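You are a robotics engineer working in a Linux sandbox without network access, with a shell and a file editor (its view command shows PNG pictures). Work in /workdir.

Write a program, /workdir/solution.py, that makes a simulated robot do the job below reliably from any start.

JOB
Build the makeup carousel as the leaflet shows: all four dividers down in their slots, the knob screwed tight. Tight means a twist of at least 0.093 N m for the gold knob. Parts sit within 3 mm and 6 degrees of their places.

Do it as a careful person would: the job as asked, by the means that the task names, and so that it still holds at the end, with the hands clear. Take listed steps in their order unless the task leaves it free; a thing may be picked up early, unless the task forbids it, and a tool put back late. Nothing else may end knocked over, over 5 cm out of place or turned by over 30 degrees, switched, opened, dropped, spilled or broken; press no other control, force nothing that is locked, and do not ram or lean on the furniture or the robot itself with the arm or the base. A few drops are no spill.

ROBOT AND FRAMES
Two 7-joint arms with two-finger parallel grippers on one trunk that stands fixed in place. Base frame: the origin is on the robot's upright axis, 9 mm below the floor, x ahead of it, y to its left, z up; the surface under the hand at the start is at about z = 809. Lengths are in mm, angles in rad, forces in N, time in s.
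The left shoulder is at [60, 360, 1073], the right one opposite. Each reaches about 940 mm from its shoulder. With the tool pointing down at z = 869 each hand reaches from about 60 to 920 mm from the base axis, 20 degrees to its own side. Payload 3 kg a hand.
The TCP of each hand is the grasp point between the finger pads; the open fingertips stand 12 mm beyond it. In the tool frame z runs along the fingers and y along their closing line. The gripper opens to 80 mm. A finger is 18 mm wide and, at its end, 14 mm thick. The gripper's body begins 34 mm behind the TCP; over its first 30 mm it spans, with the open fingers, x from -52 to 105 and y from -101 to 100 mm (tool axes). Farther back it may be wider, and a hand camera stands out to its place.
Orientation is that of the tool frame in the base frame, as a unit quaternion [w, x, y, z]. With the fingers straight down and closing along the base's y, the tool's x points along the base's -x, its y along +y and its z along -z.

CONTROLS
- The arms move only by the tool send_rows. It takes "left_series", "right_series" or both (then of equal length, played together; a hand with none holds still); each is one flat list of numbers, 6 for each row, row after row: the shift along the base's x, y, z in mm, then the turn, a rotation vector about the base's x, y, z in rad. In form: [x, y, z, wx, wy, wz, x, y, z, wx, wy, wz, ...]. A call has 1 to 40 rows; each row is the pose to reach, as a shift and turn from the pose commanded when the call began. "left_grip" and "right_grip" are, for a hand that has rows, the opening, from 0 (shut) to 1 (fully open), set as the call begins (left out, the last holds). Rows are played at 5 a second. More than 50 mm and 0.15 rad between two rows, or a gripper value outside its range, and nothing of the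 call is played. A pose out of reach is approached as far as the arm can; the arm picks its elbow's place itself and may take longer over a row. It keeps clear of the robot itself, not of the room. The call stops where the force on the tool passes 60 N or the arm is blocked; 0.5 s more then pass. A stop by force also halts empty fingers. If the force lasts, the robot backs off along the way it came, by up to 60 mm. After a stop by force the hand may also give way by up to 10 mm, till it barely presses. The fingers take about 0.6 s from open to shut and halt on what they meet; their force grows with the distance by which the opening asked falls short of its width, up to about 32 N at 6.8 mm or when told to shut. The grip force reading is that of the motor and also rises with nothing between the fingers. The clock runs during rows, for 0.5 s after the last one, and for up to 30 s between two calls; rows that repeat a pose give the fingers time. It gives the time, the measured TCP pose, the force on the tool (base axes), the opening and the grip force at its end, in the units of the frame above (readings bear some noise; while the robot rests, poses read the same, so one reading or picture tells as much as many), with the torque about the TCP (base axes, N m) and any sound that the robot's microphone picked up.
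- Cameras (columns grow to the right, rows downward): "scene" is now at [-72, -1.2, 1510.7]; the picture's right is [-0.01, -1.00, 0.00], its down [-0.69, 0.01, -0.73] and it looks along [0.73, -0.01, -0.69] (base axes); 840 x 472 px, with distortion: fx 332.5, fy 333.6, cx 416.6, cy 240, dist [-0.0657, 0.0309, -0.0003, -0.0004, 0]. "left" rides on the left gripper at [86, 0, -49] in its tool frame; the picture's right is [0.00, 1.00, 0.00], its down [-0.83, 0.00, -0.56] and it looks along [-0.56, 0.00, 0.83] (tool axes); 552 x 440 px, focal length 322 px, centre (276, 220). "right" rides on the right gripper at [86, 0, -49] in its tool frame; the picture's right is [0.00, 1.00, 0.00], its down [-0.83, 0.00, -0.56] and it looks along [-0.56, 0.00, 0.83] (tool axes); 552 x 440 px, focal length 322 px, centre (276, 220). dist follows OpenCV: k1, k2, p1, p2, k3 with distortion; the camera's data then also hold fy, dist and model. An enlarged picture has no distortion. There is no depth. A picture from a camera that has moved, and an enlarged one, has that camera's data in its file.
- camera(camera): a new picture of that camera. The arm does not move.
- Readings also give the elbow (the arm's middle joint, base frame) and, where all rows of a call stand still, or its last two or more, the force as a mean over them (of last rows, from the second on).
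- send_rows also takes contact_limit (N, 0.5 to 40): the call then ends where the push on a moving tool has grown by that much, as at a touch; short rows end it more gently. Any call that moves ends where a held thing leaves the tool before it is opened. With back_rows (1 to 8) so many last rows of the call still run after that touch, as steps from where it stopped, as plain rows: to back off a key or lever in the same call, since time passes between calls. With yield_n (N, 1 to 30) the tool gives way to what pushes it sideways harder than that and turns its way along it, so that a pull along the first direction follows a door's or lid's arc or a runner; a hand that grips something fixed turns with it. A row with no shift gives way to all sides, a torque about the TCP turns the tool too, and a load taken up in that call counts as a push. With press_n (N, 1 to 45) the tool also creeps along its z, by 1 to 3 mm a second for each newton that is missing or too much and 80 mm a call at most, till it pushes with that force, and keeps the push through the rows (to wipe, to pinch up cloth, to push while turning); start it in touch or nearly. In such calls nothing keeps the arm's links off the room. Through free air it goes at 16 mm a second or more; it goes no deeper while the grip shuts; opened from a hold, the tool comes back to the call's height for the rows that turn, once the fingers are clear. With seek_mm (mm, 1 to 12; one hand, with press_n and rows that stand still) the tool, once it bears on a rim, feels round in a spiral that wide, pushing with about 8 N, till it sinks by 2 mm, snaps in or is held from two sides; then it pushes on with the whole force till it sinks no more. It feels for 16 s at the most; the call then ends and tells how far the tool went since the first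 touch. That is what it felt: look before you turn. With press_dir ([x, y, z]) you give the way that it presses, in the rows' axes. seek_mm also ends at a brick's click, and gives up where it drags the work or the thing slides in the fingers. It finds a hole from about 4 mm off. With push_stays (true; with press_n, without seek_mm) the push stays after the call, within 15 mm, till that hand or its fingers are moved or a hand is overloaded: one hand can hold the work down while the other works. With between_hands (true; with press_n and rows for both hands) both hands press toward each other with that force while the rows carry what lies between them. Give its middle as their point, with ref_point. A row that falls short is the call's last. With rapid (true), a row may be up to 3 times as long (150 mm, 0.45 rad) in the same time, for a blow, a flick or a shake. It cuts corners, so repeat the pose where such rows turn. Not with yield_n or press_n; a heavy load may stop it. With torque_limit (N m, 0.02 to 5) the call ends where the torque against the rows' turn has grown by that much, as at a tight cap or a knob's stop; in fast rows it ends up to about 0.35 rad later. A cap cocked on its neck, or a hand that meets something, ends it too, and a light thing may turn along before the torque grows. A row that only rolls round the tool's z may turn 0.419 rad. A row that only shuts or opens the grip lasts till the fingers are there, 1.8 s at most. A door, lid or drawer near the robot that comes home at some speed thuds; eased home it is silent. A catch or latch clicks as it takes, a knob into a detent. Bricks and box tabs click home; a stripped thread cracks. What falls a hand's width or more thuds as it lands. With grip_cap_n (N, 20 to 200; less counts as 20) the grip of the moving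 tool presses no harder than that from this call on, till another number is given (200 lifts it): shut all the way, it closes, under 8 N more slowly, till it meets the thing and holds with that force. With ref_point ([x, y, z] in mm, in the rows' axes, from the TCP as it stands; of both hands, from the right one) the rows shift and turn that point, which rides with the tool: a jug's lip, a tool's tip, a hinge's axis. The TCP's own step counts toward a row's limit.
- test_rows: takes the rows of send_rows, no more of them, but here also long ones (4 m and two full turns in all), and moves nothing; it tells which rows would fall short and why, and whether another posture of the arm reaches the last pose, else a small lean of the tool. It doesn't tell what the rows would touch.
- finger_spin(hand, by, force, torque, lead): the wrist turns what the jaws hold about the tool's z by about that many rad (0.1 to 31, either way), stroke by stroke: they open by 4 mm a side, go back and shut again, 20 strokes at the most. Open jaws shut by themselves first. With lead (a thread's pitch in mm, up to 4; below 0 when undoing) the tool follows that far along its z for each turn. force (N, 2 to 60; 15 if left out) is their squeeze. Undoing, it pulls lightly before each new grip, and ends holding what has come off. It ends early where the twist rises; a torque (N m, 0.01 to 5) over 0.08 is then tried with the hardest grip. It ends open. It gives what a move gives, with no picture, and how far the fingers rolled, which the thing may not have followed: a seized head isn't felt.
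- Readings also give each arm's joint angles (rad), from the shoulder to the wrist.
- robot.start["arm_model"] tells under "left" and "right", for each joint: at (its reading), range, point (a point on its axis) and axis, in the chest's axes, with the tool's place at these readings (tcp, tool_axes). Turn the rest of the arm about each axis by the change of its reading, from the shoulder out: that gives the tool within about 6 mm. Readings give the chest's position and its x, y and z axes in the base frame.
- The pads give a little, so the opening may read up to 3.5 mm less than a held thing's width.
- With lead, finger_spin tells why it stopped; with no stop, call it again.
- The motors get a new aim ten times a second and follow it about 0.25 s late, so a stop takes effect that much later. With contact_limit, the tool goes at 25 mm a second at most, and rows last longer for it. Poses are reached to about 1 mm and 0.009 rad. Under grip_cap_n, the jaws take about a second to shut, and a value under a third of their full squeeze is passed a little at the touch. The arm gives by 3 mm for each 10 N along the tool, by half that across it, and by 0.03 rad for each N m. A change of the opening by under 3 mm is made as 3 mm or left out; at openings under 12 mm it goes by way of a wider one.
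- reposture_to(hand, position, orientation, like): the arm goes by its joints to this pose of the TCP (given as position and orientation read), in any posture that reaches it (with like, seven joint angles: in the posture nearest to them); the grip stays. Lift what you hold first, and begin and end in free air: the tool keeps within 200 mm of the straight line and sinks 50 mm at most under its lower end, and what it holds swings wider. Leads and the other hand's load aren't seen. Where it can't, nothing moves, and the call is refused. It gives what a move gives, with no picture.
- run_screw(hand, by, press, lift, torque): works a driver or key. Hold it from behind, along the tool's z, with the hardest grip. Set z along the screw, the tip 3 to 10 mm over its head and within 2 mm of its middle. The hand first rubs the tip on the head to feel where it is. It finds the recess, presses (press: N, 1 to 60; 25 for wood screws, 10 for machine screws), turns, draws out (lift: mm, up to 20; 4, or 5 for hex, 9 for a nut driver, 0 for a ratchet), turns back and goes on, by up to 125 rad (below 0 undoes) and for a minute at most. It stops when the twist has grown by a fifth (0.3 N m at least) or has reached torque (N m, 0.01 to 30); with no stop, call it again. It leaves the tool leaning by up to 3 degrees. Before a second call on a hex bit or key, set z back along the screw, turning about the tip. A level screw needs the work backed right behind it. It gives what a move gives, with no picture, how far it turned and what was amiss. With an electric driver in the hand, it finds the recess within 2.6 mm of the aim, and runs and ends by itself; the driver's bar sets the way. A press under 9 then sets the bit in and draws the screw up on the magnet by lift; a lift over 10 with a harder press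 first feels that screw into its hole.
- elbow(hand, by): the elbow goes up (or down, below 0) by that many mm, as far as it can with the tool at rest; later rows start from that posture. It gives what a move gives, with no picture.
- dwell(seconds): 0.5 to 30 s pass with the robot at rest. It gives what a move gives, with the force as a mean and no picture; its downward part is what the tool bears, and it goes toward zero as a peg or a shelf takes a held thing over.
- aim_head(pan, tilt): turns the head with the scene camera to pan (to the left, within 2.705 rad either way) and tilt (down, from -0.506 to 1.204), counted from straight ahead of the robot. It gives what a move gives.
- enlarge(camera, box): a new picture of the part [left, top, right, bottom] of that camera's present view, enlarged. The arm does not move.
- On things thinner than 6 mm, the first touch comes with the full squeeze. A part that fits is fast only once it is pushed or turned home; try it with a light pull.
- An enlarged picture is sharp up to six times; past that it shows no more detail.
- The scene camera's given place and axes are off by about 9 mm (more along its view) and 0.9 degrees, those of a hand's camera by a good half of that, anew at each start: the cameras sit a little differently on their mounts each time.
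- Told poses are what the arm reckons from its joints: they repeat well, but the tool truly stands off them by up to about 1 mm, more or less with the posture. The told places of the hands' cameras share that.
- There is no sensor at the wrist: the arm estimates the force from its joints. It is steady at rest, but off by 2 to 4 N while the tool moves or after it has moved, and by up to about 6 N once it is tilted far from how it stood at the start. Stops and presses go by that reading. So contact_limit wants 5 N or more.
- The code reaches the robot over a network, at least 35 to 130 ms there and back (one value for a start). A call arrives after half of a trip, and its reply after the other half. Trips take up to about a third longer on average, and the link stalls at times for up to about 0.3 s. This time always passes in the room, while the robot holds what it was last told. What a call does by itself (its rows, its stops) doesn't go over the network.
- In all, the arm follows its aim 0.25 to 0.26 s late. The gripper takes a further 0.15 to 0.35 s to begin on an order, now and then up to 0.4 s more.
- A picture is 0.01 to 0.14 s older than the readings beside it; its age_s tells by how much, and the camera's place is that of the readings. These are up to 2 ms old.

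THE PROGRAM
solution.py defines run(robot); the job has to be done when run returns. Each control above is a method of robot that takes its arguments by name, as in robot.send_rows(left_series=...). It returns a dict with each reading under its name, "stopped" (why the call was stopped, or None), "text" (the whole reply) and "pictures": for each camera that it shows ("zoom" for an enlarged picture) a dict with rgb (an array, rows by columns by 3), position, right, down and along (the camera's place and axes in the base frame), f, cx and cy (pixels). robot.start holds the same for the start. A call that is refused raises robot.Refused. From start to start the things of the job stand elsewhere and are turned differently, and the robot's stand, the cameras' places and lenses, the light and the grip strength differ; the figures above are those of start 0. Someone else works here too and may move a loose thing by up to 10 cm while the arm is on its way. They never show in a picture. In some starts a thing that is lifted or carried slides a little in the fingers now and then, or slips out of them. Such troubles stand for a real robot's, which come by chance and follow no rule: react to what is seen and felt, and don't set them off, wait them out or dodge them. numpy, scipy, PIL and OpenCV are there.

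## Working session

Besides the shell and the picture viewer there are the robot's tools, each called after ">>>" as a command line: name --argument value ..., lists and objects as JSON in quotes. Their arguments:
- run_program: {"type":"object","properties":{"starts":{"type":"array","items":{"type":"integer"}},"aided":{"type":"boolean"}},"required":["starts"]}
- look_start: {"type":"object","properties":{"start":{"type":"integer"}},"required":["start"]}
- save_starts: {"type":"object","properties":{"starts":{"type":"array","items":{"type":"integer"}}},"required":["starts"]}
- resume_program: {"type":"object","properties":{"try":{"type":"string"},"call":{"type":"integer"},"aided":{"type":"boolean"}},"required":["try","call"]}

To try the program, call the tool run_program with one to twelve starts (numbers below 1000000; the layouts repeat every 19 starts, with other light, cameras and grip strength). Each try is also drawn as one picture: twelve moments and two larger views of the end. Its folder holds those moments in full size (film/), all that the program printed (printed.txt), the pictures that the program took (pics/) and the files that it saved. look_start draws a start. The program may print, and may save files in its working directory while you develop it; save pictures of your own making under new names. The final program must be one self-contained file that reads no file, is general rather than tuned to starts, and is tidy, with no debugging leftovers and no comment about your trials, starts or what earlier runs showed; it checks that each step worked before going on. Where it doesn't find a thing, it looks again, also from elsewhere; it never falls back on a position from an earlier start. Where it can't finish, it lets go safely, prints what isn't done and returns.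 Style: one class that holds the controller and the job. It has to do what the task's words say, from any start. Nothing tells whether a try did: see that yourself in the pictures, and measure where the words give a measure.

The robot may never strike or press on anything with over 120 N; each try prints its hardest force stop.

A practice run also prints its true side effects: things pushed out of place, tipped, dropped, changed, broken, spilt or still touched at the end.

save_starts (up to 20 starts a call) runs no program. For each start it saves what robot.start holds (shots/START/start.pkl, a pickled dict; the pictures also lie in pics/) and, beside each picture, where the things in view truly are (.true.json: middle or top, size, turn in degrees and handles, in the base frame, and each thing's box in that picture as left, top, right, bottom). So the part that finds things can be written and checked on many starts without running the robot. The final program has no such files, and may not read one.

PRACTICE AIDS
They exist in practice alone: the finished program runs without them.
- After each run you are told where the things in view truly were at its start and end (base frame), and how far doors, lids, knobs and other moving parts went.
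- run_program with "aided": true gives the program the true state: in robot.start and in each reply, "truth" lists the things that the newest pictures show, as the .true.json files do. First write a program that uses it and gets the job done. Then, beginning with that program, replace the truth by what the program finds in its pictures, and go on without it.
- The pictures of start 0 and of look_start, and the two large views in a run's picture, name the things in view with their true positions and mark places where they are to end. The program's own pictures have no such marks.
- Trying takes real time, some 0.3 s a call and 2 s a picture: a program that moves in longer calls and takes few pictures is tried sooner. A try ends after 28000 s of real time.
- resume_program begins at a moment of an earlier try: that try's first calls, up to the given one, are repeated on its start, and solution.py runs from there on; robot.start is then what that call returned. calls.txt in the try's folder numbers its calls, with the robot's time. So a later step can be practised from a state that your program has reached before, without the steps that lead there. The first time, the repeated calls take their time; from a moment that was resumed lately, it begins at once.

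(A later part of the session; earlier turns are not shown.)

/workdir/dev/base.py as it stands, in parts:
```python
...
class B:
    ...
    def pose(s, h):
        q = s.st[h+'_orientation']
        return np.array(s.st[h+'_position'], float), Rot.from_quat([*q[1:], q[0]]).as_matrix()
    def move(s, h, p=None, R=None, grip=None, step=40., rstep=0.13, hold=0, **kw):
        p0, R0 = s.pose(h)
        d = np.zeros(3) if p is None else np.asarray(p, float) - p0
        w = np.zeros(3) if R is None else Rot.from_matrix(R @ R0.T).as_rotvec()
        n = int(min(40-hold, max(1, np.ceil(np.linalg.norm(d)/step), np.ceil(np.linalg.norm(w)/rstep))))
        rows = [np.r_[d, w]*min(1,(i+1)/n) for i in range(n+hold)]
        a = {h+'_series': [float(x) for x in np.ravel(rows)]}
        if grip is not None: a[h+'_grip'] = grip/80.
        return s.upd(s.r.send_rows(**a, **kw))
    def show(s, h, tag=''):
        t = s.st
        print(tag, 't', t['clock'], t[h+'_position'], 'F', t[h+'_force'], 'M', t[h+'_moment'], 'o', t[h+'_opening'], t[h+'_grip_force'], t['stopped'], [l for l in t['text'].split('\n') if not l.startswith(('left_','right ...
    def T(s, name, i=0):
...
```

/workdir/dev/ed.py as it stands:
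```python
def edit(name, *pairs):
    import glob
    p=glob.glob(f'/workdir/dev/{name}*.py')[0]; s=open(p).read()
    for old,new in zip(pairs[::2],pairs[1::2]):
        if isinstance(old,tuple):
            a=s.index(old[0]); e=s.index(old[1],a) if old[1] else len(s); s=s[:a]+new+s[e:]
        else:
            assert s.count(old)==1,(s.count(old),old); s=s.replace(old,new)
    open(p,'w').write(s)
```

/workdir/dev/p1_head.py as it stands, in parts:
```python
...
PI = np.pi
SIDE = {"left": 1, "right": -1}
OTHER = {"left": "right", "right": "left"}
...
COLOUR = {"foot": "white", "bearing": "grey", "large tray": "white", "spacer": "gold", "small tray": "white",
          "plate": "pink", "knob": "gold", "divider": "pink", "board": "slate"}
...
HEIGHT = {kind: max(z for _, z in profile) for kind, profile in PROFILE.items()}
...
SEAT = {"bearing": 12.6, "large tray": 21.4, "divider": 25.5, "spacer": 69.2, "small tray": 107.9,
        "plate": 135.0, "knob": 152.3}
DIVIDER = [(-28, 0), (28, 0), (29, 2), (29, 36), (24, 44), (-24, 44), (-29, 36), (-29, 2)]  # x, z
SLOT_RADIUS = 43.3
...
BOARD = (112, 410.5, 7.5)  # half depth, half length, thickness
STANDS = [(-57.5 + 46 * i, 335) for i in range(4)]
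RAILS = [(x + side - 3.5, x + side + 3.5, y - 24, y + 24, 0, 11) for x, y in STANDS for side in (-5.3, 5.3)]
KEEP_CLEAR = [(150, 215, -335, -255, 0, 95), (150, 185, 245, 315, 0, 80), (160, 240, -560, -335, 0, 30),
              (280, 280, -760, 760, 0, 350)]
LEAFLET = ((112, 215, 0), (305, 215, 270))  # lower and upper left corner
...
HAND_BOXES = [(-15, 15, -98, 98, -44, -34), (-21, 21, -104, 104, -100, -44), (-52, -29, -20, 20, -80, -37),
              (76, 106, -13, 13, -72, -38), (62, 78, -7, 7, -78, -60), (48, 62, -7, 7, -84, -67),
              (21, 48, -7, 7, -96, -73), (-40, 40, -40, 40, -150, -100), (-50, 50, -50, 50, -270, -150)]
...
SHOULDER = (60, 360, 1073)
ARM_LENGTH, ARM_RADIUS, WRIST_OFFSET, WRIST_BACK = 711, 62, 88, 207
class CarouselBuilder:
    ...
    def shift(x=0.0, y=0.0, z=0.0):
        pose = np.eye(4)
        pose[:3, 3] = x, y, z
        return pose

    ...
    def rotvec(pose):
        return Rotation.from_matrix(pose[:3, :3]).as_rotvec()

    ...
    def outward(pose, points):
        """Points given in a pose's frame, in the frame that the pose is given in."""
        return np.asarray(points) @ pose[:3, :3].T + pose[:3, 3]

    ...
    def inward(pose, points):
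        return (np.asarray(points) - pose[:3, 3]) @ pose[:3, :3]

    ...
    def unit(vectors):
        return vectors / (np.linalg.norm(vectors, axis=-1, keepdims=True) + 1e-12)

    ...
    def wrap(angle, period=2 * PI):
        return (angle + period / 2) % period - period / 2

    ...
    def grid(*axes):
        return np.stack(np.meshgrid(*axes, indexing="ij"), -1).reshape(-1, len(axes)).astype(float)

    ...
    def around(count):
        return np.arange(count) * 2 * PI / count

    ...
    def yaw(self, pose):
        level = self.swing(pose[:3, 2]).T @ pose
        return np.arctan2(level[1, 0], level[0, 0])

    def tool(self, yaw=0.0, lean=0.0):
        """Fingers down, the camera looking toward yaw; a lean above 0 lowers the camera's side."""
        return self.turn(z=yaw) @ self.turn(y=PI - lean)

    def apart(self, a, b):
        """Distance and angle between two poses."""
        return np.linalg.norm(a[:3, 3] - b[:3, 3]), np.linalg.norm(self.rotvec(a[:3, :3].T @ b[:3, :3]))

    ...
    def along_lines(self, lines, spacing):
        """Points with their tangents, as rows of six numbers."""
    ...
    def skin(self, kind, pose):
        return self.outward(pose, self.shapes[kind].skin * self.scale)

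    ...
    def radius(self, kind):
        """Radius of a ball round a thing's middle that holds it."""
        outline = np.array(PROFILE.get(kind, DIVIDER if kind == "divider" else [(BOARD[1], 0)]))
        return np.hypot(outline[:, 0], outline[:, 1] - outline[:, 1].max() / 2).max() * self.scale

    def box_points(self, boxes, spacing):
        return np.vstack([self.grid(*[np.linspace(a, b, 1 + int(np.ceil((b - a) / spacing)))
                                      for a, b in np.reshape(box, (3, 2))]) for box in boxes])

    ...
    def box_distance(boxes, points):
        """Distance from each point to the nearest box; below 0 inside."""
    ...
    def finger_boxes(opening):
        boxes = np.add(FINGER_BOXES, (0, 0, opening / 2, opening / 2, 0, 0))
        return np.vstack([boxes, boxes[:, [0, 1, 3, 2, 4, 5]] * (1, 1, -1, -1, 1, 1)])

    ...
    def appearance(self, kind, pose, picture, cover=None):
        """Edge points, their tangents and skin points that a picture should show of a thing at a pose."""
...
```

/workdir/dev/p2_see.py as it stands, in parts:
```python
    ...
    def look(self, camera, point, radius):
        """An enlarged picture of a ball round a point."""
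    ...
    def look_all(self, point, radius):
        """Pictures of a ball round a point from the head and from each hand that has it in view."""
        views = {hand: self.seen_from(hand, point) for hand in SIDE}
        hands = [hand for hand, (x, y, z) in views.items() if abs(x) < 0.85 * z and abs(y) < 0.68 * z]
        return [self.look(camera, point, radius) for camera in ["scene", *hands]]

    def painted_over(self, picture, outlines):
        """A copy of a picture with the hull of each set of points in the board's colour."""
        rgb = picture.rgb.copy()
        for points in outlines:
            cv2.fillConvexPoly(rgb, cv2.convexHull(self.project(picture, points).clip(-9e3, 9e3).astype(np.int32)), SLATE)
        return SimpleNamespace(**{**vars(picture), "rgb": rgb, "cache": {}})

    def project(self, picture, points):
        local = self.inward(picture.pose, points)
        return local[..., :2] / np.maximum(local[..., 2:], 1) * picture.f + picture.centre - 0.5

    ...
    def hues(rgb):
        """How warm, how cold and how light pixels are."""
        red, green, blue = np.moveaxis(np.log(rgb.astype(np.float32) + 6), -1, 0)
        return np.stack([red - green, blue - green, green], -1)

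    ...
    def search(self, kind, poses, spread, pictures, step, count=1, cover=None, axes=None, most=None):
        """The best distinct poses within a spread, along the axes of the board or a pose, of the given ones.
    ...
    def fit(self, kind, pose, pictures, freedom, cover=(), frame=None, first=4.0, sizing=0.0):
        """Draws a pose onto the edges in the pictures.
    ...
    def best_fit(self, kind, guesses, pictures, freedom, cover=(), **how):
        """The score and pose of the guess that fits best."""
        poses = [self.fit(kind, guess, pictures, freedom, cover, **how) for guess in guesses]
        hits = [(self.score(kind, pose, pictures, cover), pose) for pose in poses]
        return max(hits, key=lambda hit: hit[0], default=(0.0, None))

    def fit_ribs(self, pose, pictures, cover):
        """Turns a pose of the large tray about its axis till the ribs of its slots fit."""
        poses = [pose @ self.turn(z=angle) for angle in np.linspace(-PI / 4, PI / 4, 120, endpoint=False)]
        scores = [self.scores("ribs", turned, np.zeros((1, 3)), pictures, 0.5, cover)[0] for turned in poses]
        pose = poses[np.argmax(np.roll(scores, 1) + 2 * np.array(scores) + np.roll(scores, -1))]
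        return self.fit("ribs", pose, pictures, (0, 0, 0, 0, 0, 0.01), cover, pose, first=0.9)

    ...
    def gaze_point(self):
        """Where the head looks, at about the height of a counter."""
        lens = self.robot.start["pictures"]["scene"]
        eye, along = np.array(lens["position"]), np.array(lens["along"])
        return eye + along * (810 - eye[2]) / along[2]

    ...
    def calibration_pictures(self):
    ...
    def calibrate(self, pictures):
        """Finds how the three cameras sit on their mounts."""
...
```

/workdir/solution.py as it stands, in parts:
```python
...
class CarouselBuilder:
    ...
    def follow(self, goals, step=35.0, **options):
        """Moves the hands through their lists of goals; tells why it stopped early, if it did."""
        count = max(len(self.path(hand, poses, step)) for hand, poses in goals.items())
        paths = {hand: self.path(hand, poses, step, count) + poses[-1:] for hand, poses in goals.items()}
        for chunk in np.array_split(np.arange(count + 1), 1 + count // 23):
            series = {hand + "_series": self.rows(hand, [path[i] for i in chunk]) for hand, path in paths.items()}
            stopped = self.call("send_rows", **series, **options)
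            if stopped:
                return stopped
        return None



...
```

```bash
cd /workdir/dev && cat > p3_arm.py <<'EOF'
    # ---------------------------------------------------------------- arms

    def call(self, control, **arguments):
        """Runs a control that moves the robot; tells why it stopped early, if it did."""
        reply = getattr(self.robot, control)(**arguments)
        self.state.update(reply)
        part = self.held
        if part:
            part.pose = self.pose(part.hand) @ part.grip
            if self.opening(part.hand) < 0.72 * part.width - 0.5:
                self.held, part.hand, part.seen = None, None, False
                raise RuntimeError("it slipped out of the fingers")
        return reply["stopped"]

    def pose(self, hand):
        w, x, y, z = self.state[hand + "_orientation"]
        return self.shift(*self.state[hand + "_position"]) @ self.turn(*Rotation.from_quat([x, y, z, w]).as_rotvec())

    def opening(self, hand):
        return self.state[hand + "_opening"]

    @staticmethod
    def shoulder(hand):
        return np.multiply(SHOULDER, (1, SIDE[hand], 1))

    def slack_yaw(self, hand, point):
        """The tool's yaw at a point with the last joint in the middle of its range."""
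        x, y, _ = point - self.shoulder(hand)
        return np.arctan2(y, x) - SIDE[hand] * PI / 4

    def forearm(self, hand, pose):
        """Points along the forearm, from the wrist on, with the tool at a pose."""
        flange = self.outward(pose, (0, 0, -WRIST_BACK))
        back = self.shoulder(hand) + (0, 0, 100) - flange
        wrist = flange + WRIST_OFFSET * self.unit(back - (back @ pose[:3, 2]) * pose[:3, 2])
        bend = np.sqrt(max(0, (ARM_LENGTH + 8) ** 2 - np.sum((self.shoulder(hand) - wrist) ** 2)))
        return wrist + np.outer((0, 70, 140, 210), self.unit(self.shoulder(hand) + (0, 0, 0.8 * bend) - wrist))

    def strain(self, hand, pose):
        """How awkward a pose is for an arm; from 1 on it is out of reach."""
        stretch = np.linalg.norm(self.forearm(hand, pose)[0] - self.shoulder(hand))
        twist = self.unfold(hand, pose)[5] - self.slack_yaw(hand, pose[:3, 3])
        return max((stretch / ARM_LENGTH) ** 16, (twist / 2.45) ** 6)

    def unfold(self, hand, pose):
        """A tool pose as place, swing and yaw; the yaw is the one that the last joint's range holds."""
        upright, slack = pose @ self.turn(y=PI), self.slack_yaw(hand, pose[:3, 3])
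        swing = self.rotvec(self.swing(upright[:3, 2]))
        return np.r_[pose[:3, 3], swing[:2], slack + self.wrap(self.yaw(upright) - slack)]

    def fold(self, values):
        return self.shift(*values[:3]) @ self.turn(*values[3:5]) @ self.tool(values[5])

    def leg(self, hand, start, goal, step):
        """Poses from after a start to a goal, a step apart at most."""
        a, b = self.unfold(hand, start), self.unfold(hand, goal)
        turning = np.linalg.norm((b - a)[3:5]) + abs(b - a)[5]
        count = max(np.linalg.norm((b - a)[:3]) / step, turning / (min(0.13, step / 100) if step < 50 else 0.7))
        return [self.fold(values) for values in np.linspace(a, b, int(count) + 2)[1:]]

    def rows(self, hand, poses):
        now, rows = self.pose(hand), [np.zeros(6)]
        for pose in poses:
            turn = self.rotvec(pose[:3, :3] @ now[:3, :3].T)
            turn = min(turn, turn - 2 * PI * self.unit(turn), key=lambda way: np.linalg.norm(way - rows[-1][3:]))
            rows.append(np.r_[(pose - now)[:3, 3], turn])
        return np.ravel(rows[1:]).tolist()

    def in_reach(self, hand, goals):
        """Asks the robot whether a hand can go through these poses."""
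        poses = [pose for a, b in zip([self.pose(hand), *goals], goals) for pose in self.leg(hand, a, b, 300)]
        return "every row is in reach" in self.robot.test_rows(**{hand + "_series": self.rows(hand, poses)})["text"]

    def follow(self, goals, step=35.0, **options):
        """Moves the hands through their lists of goals; tells why it stopped early, if it did."""
        paths = {hand: [pose for a, b in zip([self.pose(hand), *poses], poses) for pose in [*self.leg(hand, a, b, step), b]]
                 for hand, poses in goals.items()}
        count = max(map(len, paths.values()))
        for chunk in np.array_split(np.arange(count), 1 + count // 40):
            series = {hand + "_series": self.rows(hand, [path[min(i, len(path) - 1)] for i in chunk])
                      for hand, path in paths.items()}
            stopped = self.call("send_rows", **series, **options)
            if stopped:
                return stopped
        return None

    def move(self, hand, *goals, step=35.0):
        stopped = self.follow({hand: goals}, min(step, 25.0) if self.held else step)
        if np.any(np.greater(self.apart(self.pose(hand), goals[-1]), (7, 0.07))):
            raise RuntimeError(f"the {hand} hand did not get there: {stopped or 'out of reach'}")

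    def settle(self, hand, goal):
        """Brings a hand to a pose nearby as exactly as it goes."""
        for _ in range(3):
            if np.any(np.greater(self.apart(self.pose(hand), goal), (0.6, 0.008))):
                self.move(hand, goal, step=8)

    def feel(self, hand, goal, force=9, step=4.0):
        """Goes slowly toward a pose till the hand meets something; tells how far short it ended."""
        self.follow({hand: [goal]}, step, contact_limit=force)
        return self.apart(self.pose(hand), goal)[0]

    def set_opening(self, hand, opening):
        self.call("send_rows", **{hand + "_series": [0.0] * 6, hand + "_grip": float(min(opening / 80, 1))})

    # ---------------------------------------------------------------- room to move

    def others(self, *left_out):
        """The board and the parts whose places are known, but for the given ones."""
        return [self.board, *[part for part in self.parts if part.seen and not any(part is out for out in left_out)]]

    def ground(self, point):
        """Height of the board, or of the counter, under a point."""
        on_board = np.all(abs(self.inward(self.board.pose, point)[:2]) < np.multiply(BOARD[:2], self.scale))
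        return self.board.pose[2, 3] - (0 if on_board else BOARD[2] * self.scale)

    def hand_skin(self, pose, opening):
        return self.outward(pose, np.vstack([self.box_points(HAND_BOXES, 12), self.box_points(self.finger_boxes(opening), 4)]))

    def obstacles(self, hand, *left_out):
        """Points on all that a hand has to keep clear of, but for the given parts."""
        skins = [self.skin(part.kind, part.pose) for part in self.others(*left_out)[1:] if part.hand != hand]
        return np.vstack([self.fixtures, self.hand_skin(self.pose(OTHER[hand]), self.opening(OTHER[hand])), *skins])

    def gap(self, pose, opening, points):
        """Room between points and a hand at a pose, up to 30; the hand's body wants more than its fingers."""
        local = self.inward(pose, points)
        local = local[(abs(local - (27, 0, -130)) < (110, 135, 175)).all(1)]
        return min(self.box_distance(self.finger_boxes(opening), local[local[:, 2] > -65]).min(initial=30),
                   self.box_distance(HAND_BOXES, local[local[:, 2] < 0]).min(initial=33) - 3)

    def clearance(self, hand, pose, opening, points):
        """Room round a hand and its forearm at a pose; only the fingers may come down to the ground."""
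        forearm, ground = self.forearm(hand, pose), self.board.pose[2, 3]
        return min(self.gap(pose, opening, points), cdist(forearm, points).min() - ARM_RADIUS,
                   forearm[0, 2] - ARM_RADIUS - 20 - ground,
                   self.outward(pose, self.box_points(HAND_BOXES, 999))[:, 2].min() - 3 - ground)

    def route(self, hand, goal, margin=10):
        """The lowest way on which a hand and its load get over a goal, or None."""
        start, points = self.pose(hand), self.obstacles(hand)
        load = self.box_points(self.finger_boxes(self.opening(hand)), 999)
        if self.held and self.held.hand == hand:
            load = np.vstack([load, self.skin(self.held.kind, self.held.grip)[::3]])
        tree = cKDTree(points)

        def free(pose):
            carried = self.outward(pose, load)
            return (carried[:, 2].min() > self.board.pose[2, 3] + margin
                    and tree.query(carried, distance_upper_bound=margin)[0].min() > margin
                    and self.clearance(hand, pose, self.opening(hand), points) > margin)

        for height in np.arange(min(start[2, 3], goal[2, 3]), self.board.pose[2, 3] + 400, 15):
            way = [self.shift(z=max(0, height - pose[2, 3])) @ pose for pose in (start, goal)]
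            if free(way[0]) and all(free(pose) for pose in self.leg(hand, *way, 18)[::-1]):
                return way
        return None

    def travel(self, hand, goal):
        """Moves a hand to a pose that it can come down on from above."""
        way = self.route(hand, goal)
        if way is None:
            raise RuntimeError(f"the {hand} hand has no free way there")
        self.move(hand, *way, goal)

    def park(self, hand):
        """Takes an empty hand to where it waits, in an easy posture."""
        lookout = self.lookout(hand)
        if self.apart(self.pose(hand), lookout)[0] > 10:
            self.follow({hand: [*(self.route(hand, lookout) or [self.shift(z=150) @ self.pose(hand)]), lookout]})
        if abs(np.subtract(self.state[hand + "_joint angles"], self.rest_joints[hand])).max() > 0.3:
            x, y, z, w = Rotation.from_matrix(lookout[:3, :3]).as_quat().tolist()
            self.call("reposture_to", hand=hand, position=lookout[:3, 3].tolist(), orientation=[w, x, y, z],
                      like=self.rest_joints[hand])

EOF
```

```text
(no output)
```

```bash
cd /workdir/dev && cat > p4_find.py <<'EOF'
    # ---------------------------------------------------------------- finding things

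    def viewpoint(self, hand, point, yaw, distance, lean=0.15):
        """The tool pose from which a hand's camera has a point in the middle of its picture."""
        return self.shift(*point) @ self.tool(yaw, lean) @ self.shift(*-self.outward(self.mount[hand], (0, 0, distance)))

    def find_board(self, pictures):
        """Finds the board roughly, and takes its colour as each camera's reference."""
        guesses = [self.shift(*self.gaze_point()) @ self.turn(z=yaw) for yaw in np.linspace(-0.4, 0.4, 33)]
        guesses = self.search("board", guesses, (220, 260, 0), pictures[:1], 9, count=4, cover=())
        score, self.board.pose = self.best_fit("board", guesses, pictures, (20, 20, 15, 0, 0, 0.03), first=16)
        if score < 0.35:
            raise RuntimeError("the work board is not to be seen")
        samples = {camera: [] for camera in self.tint}
        for picture in pictures:
            pixels = self.project(picture, self.appearance("board", self.board.pose, picture, ())[2]).astype(int)
            columns, rows = pixels[((pixels >= 0) & (pixels < picture.rgb.shape[1::-1])).all(1)].T
            samples[picture.camera].extend(self.hues(cv2.blur(picture.rgb, (5, 5))[rows, columns]))
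            picture.cache.clear()
        self.tint.update({camera: np.median(hues, 0) for camera, hues in samples.items() if hues})

    def gauge(self, pictures, first=4.0):
        """Measures the kit's size and the board's height by the foot and the large tray."""
        scales, start = [], self.scale
        for part in (self.tray, self.foot):
            self.scale = start
            part.pose = self.fit(part.kind, part.pose, pictures, (3, 3, 3, 0, 0, 0), first=first, sizing=0.03)
            part.seen = self.score(part.kind, part.pose, pictures) > LIKELY
            scales += [self.scale] * int(part.seen)
        if not self.foot.seen:
            raise RuntimeError("the foot is not to be seen")
        self.scale = np.mean(scales)
        self.foot.pose = self.fit("foot", self.foot.pose, pictures, (3, 3, 3, 0, 0, 0), first=1.5)
        self.board.pose[2, 3] += self.foot.pose[2, 3] - self.ground(self.foot.pose[:3, 3])

    def leaflet(self):
        lower, upper = np.array(LEAFLET, float)
        edge = np.linspace(lower, upper, 20)
        return self.outward(self.board.pose, np.linspace(edge, edge * (1, -1, 1), 25).reshape(-1, 3))

    def map_fixtures(self):
        rim = self.along_lines(self.board_outline(), 4)[:, :3] - (0, 0, 4)
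        fixed = [self.box_points(RAILS, 4) * self.scale, rim * self.scale, self.box_points(KEEP_CLEAR, 18)]
        self.fixtures = np.vstack([self.outward(self.board.pose, np.vstack(fixed)), self.leaflet()])

    def survey(self):
        """Calibrates the cameras, then finds the board and the foot."""
        pictures = self.calibration_pictures()
        self.calibrate(pictures)
        self.rest_joints = {hand: list(self.state[hand + "_joint angles"]) for hand in SIDE}
        pictures = [self.look("scene", self.gaze_point(), 340), *pictures[2:-2]]
        self.find_board(pictures)
        for part in (self.tray, self.foot):
            guesses = self.search(part.kind, [self.board.pose], (160, 480, 0), pictures[:1], 5, count=3)
            guesses = [self.search(part.kind, [guess], (20, 12, 16), pictures, 4)[0] for guess in guesses]
            part.pose = self.best_fit(part.kind, guesses, pictures, (8, 8, 8, 0, 0, 0))[1]
        self.gauge(pictures)
        turned = [self.board.pose @ self.turn(z=yaw) for yaw in np.linspace(-0.03, 0.03, 11)]
        guess = self.search("board", turned, (20, 40, 0), pictures, 3)[0]
        self.board.pose = self.fit("board", guess, pictures, (5, 5, 0, 0, 0, 0.01))
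        self.map_fixtures()
        for divider, stand in zip(self.parts[3:], STANDS):
            divider.pose = self.board.pose @ self.shift(*np.multiply(stand, self.scale)) @ self.turn(z=PI / 2)
            divider.seen = True
        middle = self.outward(self.foot.pose, (0, 0, 70))
        pictures = [self.look("scene", middle, 130)]
        for hand, side in SIDE.items():
            for yaw in (0.3, 1.5):
                self.travel(hand, self.viewpoint(hand, middle, -side * yaw, 260, lean=0.1))
                pictures.append(self.look(hand, middle, 125))
            self.park(hand)
        self.gauge(pictures, first=2.5)
        self.foot.fitted = True

    def confirm(self, part, guesses, pictures, freedom, least=LIKELY, **how):
        """Takes the guess that fits best as a part's pose, if it is good enough and no other part is there."""
        cover = self.others(part)
        taken = [self.middle(other.kind, other.pose) for other in cover]
        guesses = [guess for guess in guesses if cdist([self.middle(part.kind, guess)], taken).min() > 2.5]
        score, pose = self.best_fit(part.kind, guesses, pictures, freedom, cover, **how)
        if score > least:
            part.pose = pose
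        return score > least

    def find_stack(self):
        """Measures where the carousel stands and how its large tray is turned; gives the pictures."""
        anchor = self.tray if self.tray.fitted else self.foot
        middle, before, level = self.outward(self.foot.pose, (0, 0, 85)), anchor.pose, (3, 3, 0, 0, 0, 0)
        pictures = self.look_all(middle, 115)
        if not self.confirm(anchor, [anchor.pose], pictures, level):
            pictures = self.look_all(middle, 230)
            guesses = self.search(anchor.kind, [anchor.pose], (140, 140, 0), pictures, 3, count=4)
            if not self.confirm(anchor, guesses, pictures, level, least=0.5):
                raise RuntimeError("the carousel is not to be seen")
        moved = self.shift(*(anchor.pose - before)[:3, 3])
        for part in self.parts:
            if part.fitted and part is not anchor:
                part.pose = moved @ part.pose
        if anchor is self.tray:
            self.turn_tray_to(self.fit_ribs(self.tray.pose, pictures, self.others(self.tray)))
            self.foot.pose = self.fit("foot", self.foot.pose, pictures, (1, 1, 0, 0, 0, 0), self.others(self.foot), first=1.5)
        return pictures

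    def turn_tray_to(self, pose):
        """Notes a new pose of the large tray, and of the dividers that stand in it."""
        change = pose @ np.linalg.inv(self.tray.pose)
        for part in self.parts[2:7]:
            if part.fitted:
                part.pose = change @ part.pose

    def attitudes(self, kind, tips, rolls=(0,)):
        """Poses of a part about its middle, tipped by each of the angles toward every side."""
        centred = self.shift(*-self.middle(kind, np.eye(4)))
        return [self.turn(z=yaw) @ self.turn(x=tip) @ self.turn(y=roll) @ centred for tip in tips for roll in rolls
                for yaw in self.around(40 if kind == "divider" else 1 + int(27 * abs(np.sin(tip))))]

    def unexplained(self, part, pictures):
        """The pictures without the leaflet and the known parts of a part's colour."""
        alike = [self.skin(other.kind, other.pose) for other in self.others(part) if COLOUR[other.kind] == COLOUR[part.kind]]
        return [self.painted_over(picture, alike) for picture in pictures]

    def candidates(self, part, pictures):
        """Likely poses of a part at rest on the board or beside it."""
        poses = [self.board.pose @ self.shift(z=-self.skin(part.kind, pose)[:, 2].min()) @ pose
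                 for pose in self.attitudes(part.kind, RESTING.get(part.kind, [0]))]
        return self.search(part.kind, poses, (190, 560, 0), self.unexplained(part, pictures), 2.0, count=8,
                           most=500 if len(poses) > 1 else None)

    def take_stock(self):
        """Finds the loose parts anew with the head's camera; gives its pictures."""
        pictures = [self.look("scene", self.outward(self.board.pose, (10, y, 10)), 140) for y in (-350, 0, 340)]
        loose = [part for part in self.parts if not part.fitted]
        for part in loose:
            before = part.pose
            part.seen = part.seen and self.confirm(part, [part.pose], pictures, (3, 3, 0, 0, 0, 0.03), least=0.55)
            if self.apart(before, part.pose)[0] < 3:
                part.pose = before
        for part in loose:
            part.seen = part.seen or self.confirm(part, self.candidates(part, pictures), pictures,
                                                  (3, 3, 0, 0.05, 0.05, 0.1), least=SURE)
        return pictures

    def hunt(self, part, pictures):
        """Looks for a part from close by, however it lies: at likely places first, then all along the board."""
        spots = [self.middle(part.kind, pose) for pose in self.candidates(part, pictures)[:3]]
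        spots += [self.foot.pose[:3, 3], *self.outward(self.board.pose, self.grid([20], np.linspace(480, -480, 7), [0]))]
        poses = self.attitudes(part.kind, *TUMBLED.get(part.kind, [(0, 0.15, 0.3, 0.45, 0.6)]))
        visited = [np.zeros(3)]
        for spot in spots:
            spot = np.r_[spot[:2], self.board.pose[2, 3] + 35]
            hand = "left" if spot[1] > 0 else "right"
            if cdist([spot], visited).min() < 50:
                continue
            visited.append(spot)
            views = [self.look("scene", spot, 110)]
            for yaw in (-0.7, 0.7):
                yaw += self.slack_yaw(hand, spot) + SIDE[hand] * 0.5
                self.travel(hand, self.viewpoint(hand, spot, yaw, 280, lean=0))
                views.append(self.look(hand, spot, 120))
            guesses = self.search(part.kind, [self.shift(*spot) @ pose for pose in poses], (114, 114, 39),
                                  self.unexplained(part, views), 3, count=10, most=300 if part.kind in TUMBLED else 5000)
            part.seen = self.confirm(part, guesses, views, (4, 4, 4, 0.15, 0.15, 0.15), least=SURE)
            self.park(hand)
            if part.seen:
                return
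        raise RuntimeError("it is not to be seen")

    def sight(self, hand, part):
        """Measures a part with the camera of the hand that is about to take it."""
        kind = part.kind
        pictures = [self.look(hand, self.middle(kind, part.pose), self.radius(kind) + 16)]
        guesses = [part.pose, *self.search(kind, [part.pose], (15, 15, 9), pictures, 1.5, count=2, cover=self.others(part))]
        if not self.confirm(part, guesses, pictures, (4, 4, 4, 0.05, 0.05, 0.05), least=0.55, first=2.5):
            part.seen = bool(part.hand)
            raise RuntimeError("it is no longer where it was")
        middle = self.middle(kind, part.pose)
        up = part.pose[:3, :3] @ self.unit(np.rint(0.55 * part.pose[2, :3]))
        level = self.shift(*middle) @ self.swing(up).T @ self.shift(*-middle) @ part.pose
        level[2, 3] += self.ground(middle) - self.skin(kind, level)[:, 2].min()
        if np.all(np.less(self.apart(level, part.pose), (3, 0.05))):
            part.pose = self.fit(kind, level, pictures, (3, 3, 0.3, 0, 0, 0.03), self.others(part), first=1.5)
        if part is self.tray:
            part.pose = self.fit_ribs(part.pose, pictures, ())

    def measure_grip(self, part):
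        """Measures how a part sits in the fingers."""
        hand, kind = part.hand, part.kind
        pictures = [self.look(hand, self.middle(kind, part.pose), self.radius(kind) + 14)]
        pads = pictures[0].hands[hand][0]
        pivoted = [pads @ self.turn(y=angle) @ part.grip for angle in np.linspace(-0.6, 0.6, 17)]
        guesses = self.search(kind, pivoted, (14, 0, 14), pictures, 1.0, count=3, cover=(), axes=pads)
        if not self.confirm(part, [pads @ part.grip, *guesses], pictures, (2, 0.3, 2, 0.01, 0.05, 0.01), least=0.5,
                            frame=pads, first=2.5):
            raise RuntimeError("it does not sit well in the fingers")
        part.grip = np.linalg.inv(pads) @ part.pose

EOF
python3 - <<'EOF'
from ed import edit
edit('p1',
'SLOT_RADIUS = 43.3\n','''SLOT_RADIUS = 43.3
# Angles by which the parts that can fall over are tipped on a level top, and anywhere else.
RESTING = {"divider": (0, PI / 2), "spacer": (0, PI / 2), "knob": (0, 1.26, PI / 2, PI)}
TUMBLED = {"divider": (np.linspace(0, 1.4, 7), np.linspace(0, PI, 15)), "spacer": (np.linspace(0, PI / 2, 8),),
           "knob": (np.linspace(0, PI, 15),)}
LIKELY, SURE = 0.6, 0.68  # scores of a match between a shape and pictures
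''',
('            sides = self.along_lines([((a, -y','            shape.skin = self.grid((12'),
'''            outline = self.board_outline()
            shape.edges = np.vstack([self.along_lines(outline[:2], 24), self.along_lines(outline[2:], 9)])
''',
'    def make_shape(self','''    @staticmethod
    def board_outline():
        x, y, _ = BOARD
        return [((side, -y, 0), (side, y, 0)) for side in (-x, x)] + [((-x, end, 0), (x, end, 0)) for end in (-y, y)]

    def make_shape(self''',
'self.grid(np.linspace(-26, 26, 13), (-1.5, 1.5), np.linspace(2, 41, 10))','np.vstack([self.grid(np.linspace(-25, 25, 17), (-1.3, 1.3), np.linspace(3, 40, 13)),\n                                    shape.edges[::2, :3]])',
'def along_circle(self, radius, z, x=0.0, y=0.0)','def along_circle(self, radius, z)',
'np.c_[x + radius * cos, y + radius * sin,','np.c_[radius * cos, radius * sin,')
edit('p4','"""The pictures without the leaflet and the known parts of a part\'s colour."""','"""The pictures without the known parts of a part\'s colour."""')
EOF
```

```text
(no output)
```

```bash
cd /workdir/dev && cat > p5_plan.py <<'EOF'
    # ---------------------------------------------------------------- grasps

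    def symmetries(self, kind):
        """Changes of a part's pose that leave it as it is."""
        spins = [self.turn(z=angle) for angle in self.around({"divider": 2, "large tray": 4}.get(kind, 24))]
        flip = self.shift(z=HEIGHT.get(kind, 0) * self.scale) @ self.turn(x=PI)
        return spins + [flip @ spin for spin in spins if kind in ("bearing", "spacer")]

    def round_grasps(self, kind):
        """The pads go across a round stretch of the part, and the hand leans about their line."""
        grasps = []
        for index, (low, middle, high, width) in enumerate(np.multiply(HOLDS[kind], self.scale)):
            for lean in 0.24 * (np.arange(-13, 14) if kind in TUMBLED else np.arange(-3, 4)):
                extent = 8.9 * abs(np.cos(lean)) + 8.7 * abs(np.sin(lean))
                pads = self.shift(z=np.clip(middle, low + extent, high - extent))
                pose = pads @ self.tool(PI / 4, lean) @ self.shift(z=-3.5)
                final = index == 0 and abs(lean) < (0.1 if kind == "knob" else 0.8)
                cost = abs(lean - LEAN.get(kind, 0)) * (1.5 if kind in LEAN else 0.5) if final else 0.2 * index
                grasps.append(SimpleNamespace(pose=pose, width=width, final=final, cost=cost))
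        return grasps

    def divider_grasps(self):
        """By the faces from any side, or by two edges from the front."""
        half, top = np.max(DIVIDER, 0) * self.scale
        faces = [(-15, top - 3, 0.3, 0), (-15, top - 3, 0.6, 0.5), (-12, top - 3, 0, 0.8)]
        grasps = [SimpleNamespace(pose=self.shift(x, 0, z) @ self.tool(0, lean), width=2.6, final=True, cost=cost)
                  for x, z, lean, cost in faces]
        for lean in self.around(12):
            x, z = np.clip(40 * np.array([-np.sin(lean), np.cos(lean)]), (2 - half, 2 - top / 2), (half - 2, top / 2 - 2))
            grasps.append(SimpleNamespace(pose=self.shift(x, 0, top / 2 + z) @ self.tool(0, lean), width=2.6,
                                          final=False, cost=0))
        front = self.shift(0, -2, top / 2) @ self.turn(x=-PI / 2)
        for quarter, offset, lean in itertools.product(range(4), (-11, 0, 11), (0, -0.25, 0.25)):
            tips = front @ self.turn(z=quarter * PI / 2) @ self.shift(offset, 0, 8.7 * abs(np.sin(lean)))
            grasps.append(SimpleNamespace(pose=tips @ self.tool(0, lean) @ self.shift(z=-12.4), final=False,
                                          width=2 * half if quarter % 2 else top, cost=0.2 + 4 * abs(lean)))
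        return grasps

    def grasps(self, kind):
        """Ways to hold a part: the tool's pose in its frame, the width, whether it can be fitted so, a cost."""
        return self.divider_grasps() if kind == "divider" else self.round_grasps(kind)

    def seats(self, kind):
        """The poses in which a part may sit in the carousel."""
        if kind != "divider":
            return [self.foot.pose @ self.shift(z=SEAT[kind] * self.scale) @ self.turn(z=a) for a in self.around(36)]
        slot = self.shift(-SLOT_RADIUS * self.scale, 0, (SEAT[kind] - SEAT["large tray"]) * self.scale)
        slots = [self.tray.pose @ self.turn(z=angle) @ slot for angle in self.around(4)]
        return [slot for slot in slots if all(self.apart(slot, part.pose)[0] > 20 for part in self.parts if part.fitted)]

    def entry(self, kind):
        """How far over its seat a part is still clear of the rod or the slot."""
        return (HEIGHT["large tray"] + 4 if kind == "divider" else HEIGHT["foot"] - SEAT[kind] + 6) * self.scale

    def seat_strain(self, hand, kind, seat, hold):
        return max(self.strain(hand, seat @ self.shift(z=z) @ hold) for z in (0, self.entry(kind) + 8))

    def backed_off(self, pose, distance):
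        """A tool pose moved as nearly upward as the pads allow."""
        return self.shift(*distance * self.unit(np.array([0, 0, 1]) - pose[2, 1] * pose[:3, 1])) @ pose

    def can_take(self, part, choice):
        """Whether a hand has room to come down on a part."""
        pose = part.pose @ choice.symmetry @ choice.grasp.pose
        tips = self.outward(pose, self.box_points(self.finger_boxes(choice.opening), 999))
        points = self.obstacles(choice.hand, part)
        return (tips[:, 2].min() > self.ground(pose[:3, 3]) - 2.5
                and self.gap(pose, choice.opening, self.skin(part.kind, part.pose)) > 0.3
                and all(self.clearance(choice.hand, self.backed_off(pose, height), choice.opening, points) > choice.margin
                        for height in (0, 10, 20, 40, 60, 90, 120)))

    def takers(self, kind, hold, width):
        """Ways for the other hand to take a held part so that it can be fitted, the roomiest first."""
        giver, found = self.hand_skin(hold, width + 8), []
        for grasp in self.grasps(kind):
            for symmetry in self.symmetries(kind)[::1 if kind == "divider" else 6] * int(grasp.final):
                pose = symmetry @ grasp.pose
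                gap = min(self.gap(pose @ self.shift(z=-back), grasp.width + 12, giver) for back in (0, 15, 40))
                if gap > 2.5 and pose[:3, 2] @ hold[:3, 2] < 0.1:
                    found.append(SimpleNamespace(grasp=grasp, symmetry=symmetry, opening=grasp.width + 12,
                                                 cost=0.3 * grasp.cost + 3 / gap))
        return sorted(found, key=lambda taker: taker.cost)

    def choices(self, part, grasp, extra):
        """The ways within reach to take a part by one grasp, with their costs."""
        found = []
        for hand in SIDE:
            fitting = min(self.seat_strain(hand, part.kind, seat, grasp.pose) for seat in self.seats(part.kind)) if grasp.final else 0
            for symmetry in self.symmetries(part.kind):
                pose = part.pose @ symmetry @ grasp.pose
                strain = max(self.strain(hand, self.backed_off(pose, z)) for z in (0, 60)) if pose[2, 2] < -0.55 else 1
                if strain < 1:
                    cost = extra + grasp.cost + strain + (fitting if fitting < 1 else 3)
                    cost += sum(0.4 for tried in part.tried if np.all(np.less(self.apart(tried, pose), (8, 0.3))))
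                    found += [SimpleNamespace(hand=hand, grasp=grasp, symmetry=symmetry, opening=grasp.width + play,
                                              margin=margin, cost=cost + price)
                              for play, margin, price in ((16, 5, 0), (7, 1.5, 0.7))]
        return found

    def choose(self, part):
        """The best way to take a part: ready to be fitted, else to be handed over, else to be put elsewhere."""
        for purpose in ("fit", "hand over", "move"):
            choices = []
            for grasp in self.grasps(part.kind):
                if grasp.final == (purpose == "fit"):
                    takers = self.takers(part.kind, grasp.pose, grasp.width) if purpose == "hand over" else []
                    if takers or purpose != "hand over":
                        choices += self.choices(part, grasp, takers[0].cost if takers else 0)
            for choice in sorted(choices, key=lambda choice: choice.cost):
                pose = part.pose @ choice.symmetry @ choice.grasp.pose
                if self.can_take(part, choice) and self.in_reach(choice.hand, [self.backed_off(pose, 60), pose]):
                    return choice
        raise RuntimeError("no hand can get at it")

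    def meeting(self, part, taker):
        """A pose of the held part, over the board, in which both hands get at it."""
        giver, holds = part.hand, {part.hand: np.linalg.inv(part.grip), OTHER[part.hand]: taker.symmetry @ taker.grasp.pose}
        leftward = self.unit(holds["right"][:3, 2] - holds["left"][:3, 2])
        across = self.turn(x=-PI / 2) @ self.swing(leftward).T @ self.shift(*-self.middle(part.kind, np.eye(4)))
        options = []
        for roll, spot in itertools.product(self.around(24), self.grid([-30], np.linspace(-270, 270, 7), range(90, 330, 40))):
            pose = self.shift(*self.outward(self.board.pose, spot)) @ self.turn(y=roll) @ across
            fingers = [(pose @ hold)[:3, 2] for hold in holds.values()]
            if all(z < 0.1 and x > -0.4 for x, _, z in fingers):
                strain = max(self.strain(hand, pose @ hold) for hand, hold in holds.items())
                over_stack = np.linalg.norm((pose - self.foot.pose)[:2, 3]) < 120
                options += [(strain + spot[2] / 300 + abs(pose[1, 3]) / 600 + over_stack, pose)] * int(strain < 1)
        points = self.obstacles(giver)
        for _, pose in sorted(options, key=lambda option: option[0]):
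            ways = {hand: [pose @ hold @ self.shift(z=-70), pose @ hold] for hand, hold in holds.items()}
            if (all(self.clearance(hand, goal, 60, points) > 20 for hand in SIDE for goal in ways[hand])
                    and all(self.in_reach(hand, ways[hand]) for hand in SIDE)):
                return pose
        return None

    def free_place(self, part):
        """A pose on the board, in reach of both hands if it may be, in which the held part can be put down."""
        hand, hold, points = part.hand, np.linalg.inv(part.grip), self.obstacles(part.hand)
        up = max(np.vstack([np.eye(3), -np.eye(3)]), key=lambda axis: 0.3 * axis[2] - axis @ hold[:3, 2])
        lying = self.swing(up).T @ self.shift(*-self.middle(part.kind, np.eye(4)))
        lying[2, 3] -= self.skin(part.kind, lying)[:, 2].min()
        spots = self.outward(self.board.pose, self.grid(range(-70, 51, 20), range(-340, 281, 20), [0]))
        room = cKDTree(points[points[:, 2] < spots[0, 2] + 100, :2]).query(spots[:, :2])[0] - self.radius(part.kind)
        far = cdist(spots, [self.shoulder(side) for side in SIDE]).max(1)
        for index in np.argsort(far - 2 * np.minimum(room, 40)):
            poses = [self.shift(*spots[index]) @ self.turn(z=yaw) @ lying for yaw in self.around(12) if room[index] > 8]
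            for pose in sorted(poses, key=lambda pose: self.strain(hand, pose @ hold)):
                if self.strain(hand, pose @ hold) < 1 and self.clearance(hand, pose @ hold, part.width + 12, points) > 5:
                    return pose
        raise RuntimeError("there is no room to put it down")

EOF
python3 - <<'EOF'
from ed import edit
edit('p1',
'LIKELY, SURE =','''# Where round parts are held: the pads' lowest level, their middle, their highest level, and the width.
HOLDS = {"bearing": [(0.5, 5, 60, 46.2)], "large tray": [(38.4, 44, 99, 26.8)], "small tray": [(6, 21, 60, 26.8)],
         "plate": [(4.8, 11, 60, 26.8)], "spacer": [(0, 30, 60, 23), (-9, 8, 60, 23)],
         "knob": [(0, 22, 60, 30.8), (-30, 7, 14.4, 21)]}
# Parts that go far down the rod are held at a lean, so that the rod passes beside the palm.
LEAN = {"bearing": -0.72, "large tray": -0.72, "spacer": -0.72}
LIKELY, SURE =''')
edit('p4',
('        cover = self.others(part)\n        taken','    def find_stack'),
'''        cover = self.others(part)
        twins = [self.middle(other.kind, other.pose) for other in cover if other.kind == part.kind]
        guesses = [guess for guess in guesses
                   if all(np.linalg.norm(self.middle(part.kind, guess) - twin) > 12 for twin in twins)]
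        score, pose = self.best_fit(part.kind, guesses, pictures, freedom, cover, **how)
        if score > least:
            part.pose = pose
        return score > least

''')
EOF
```

```text
(no output)
```

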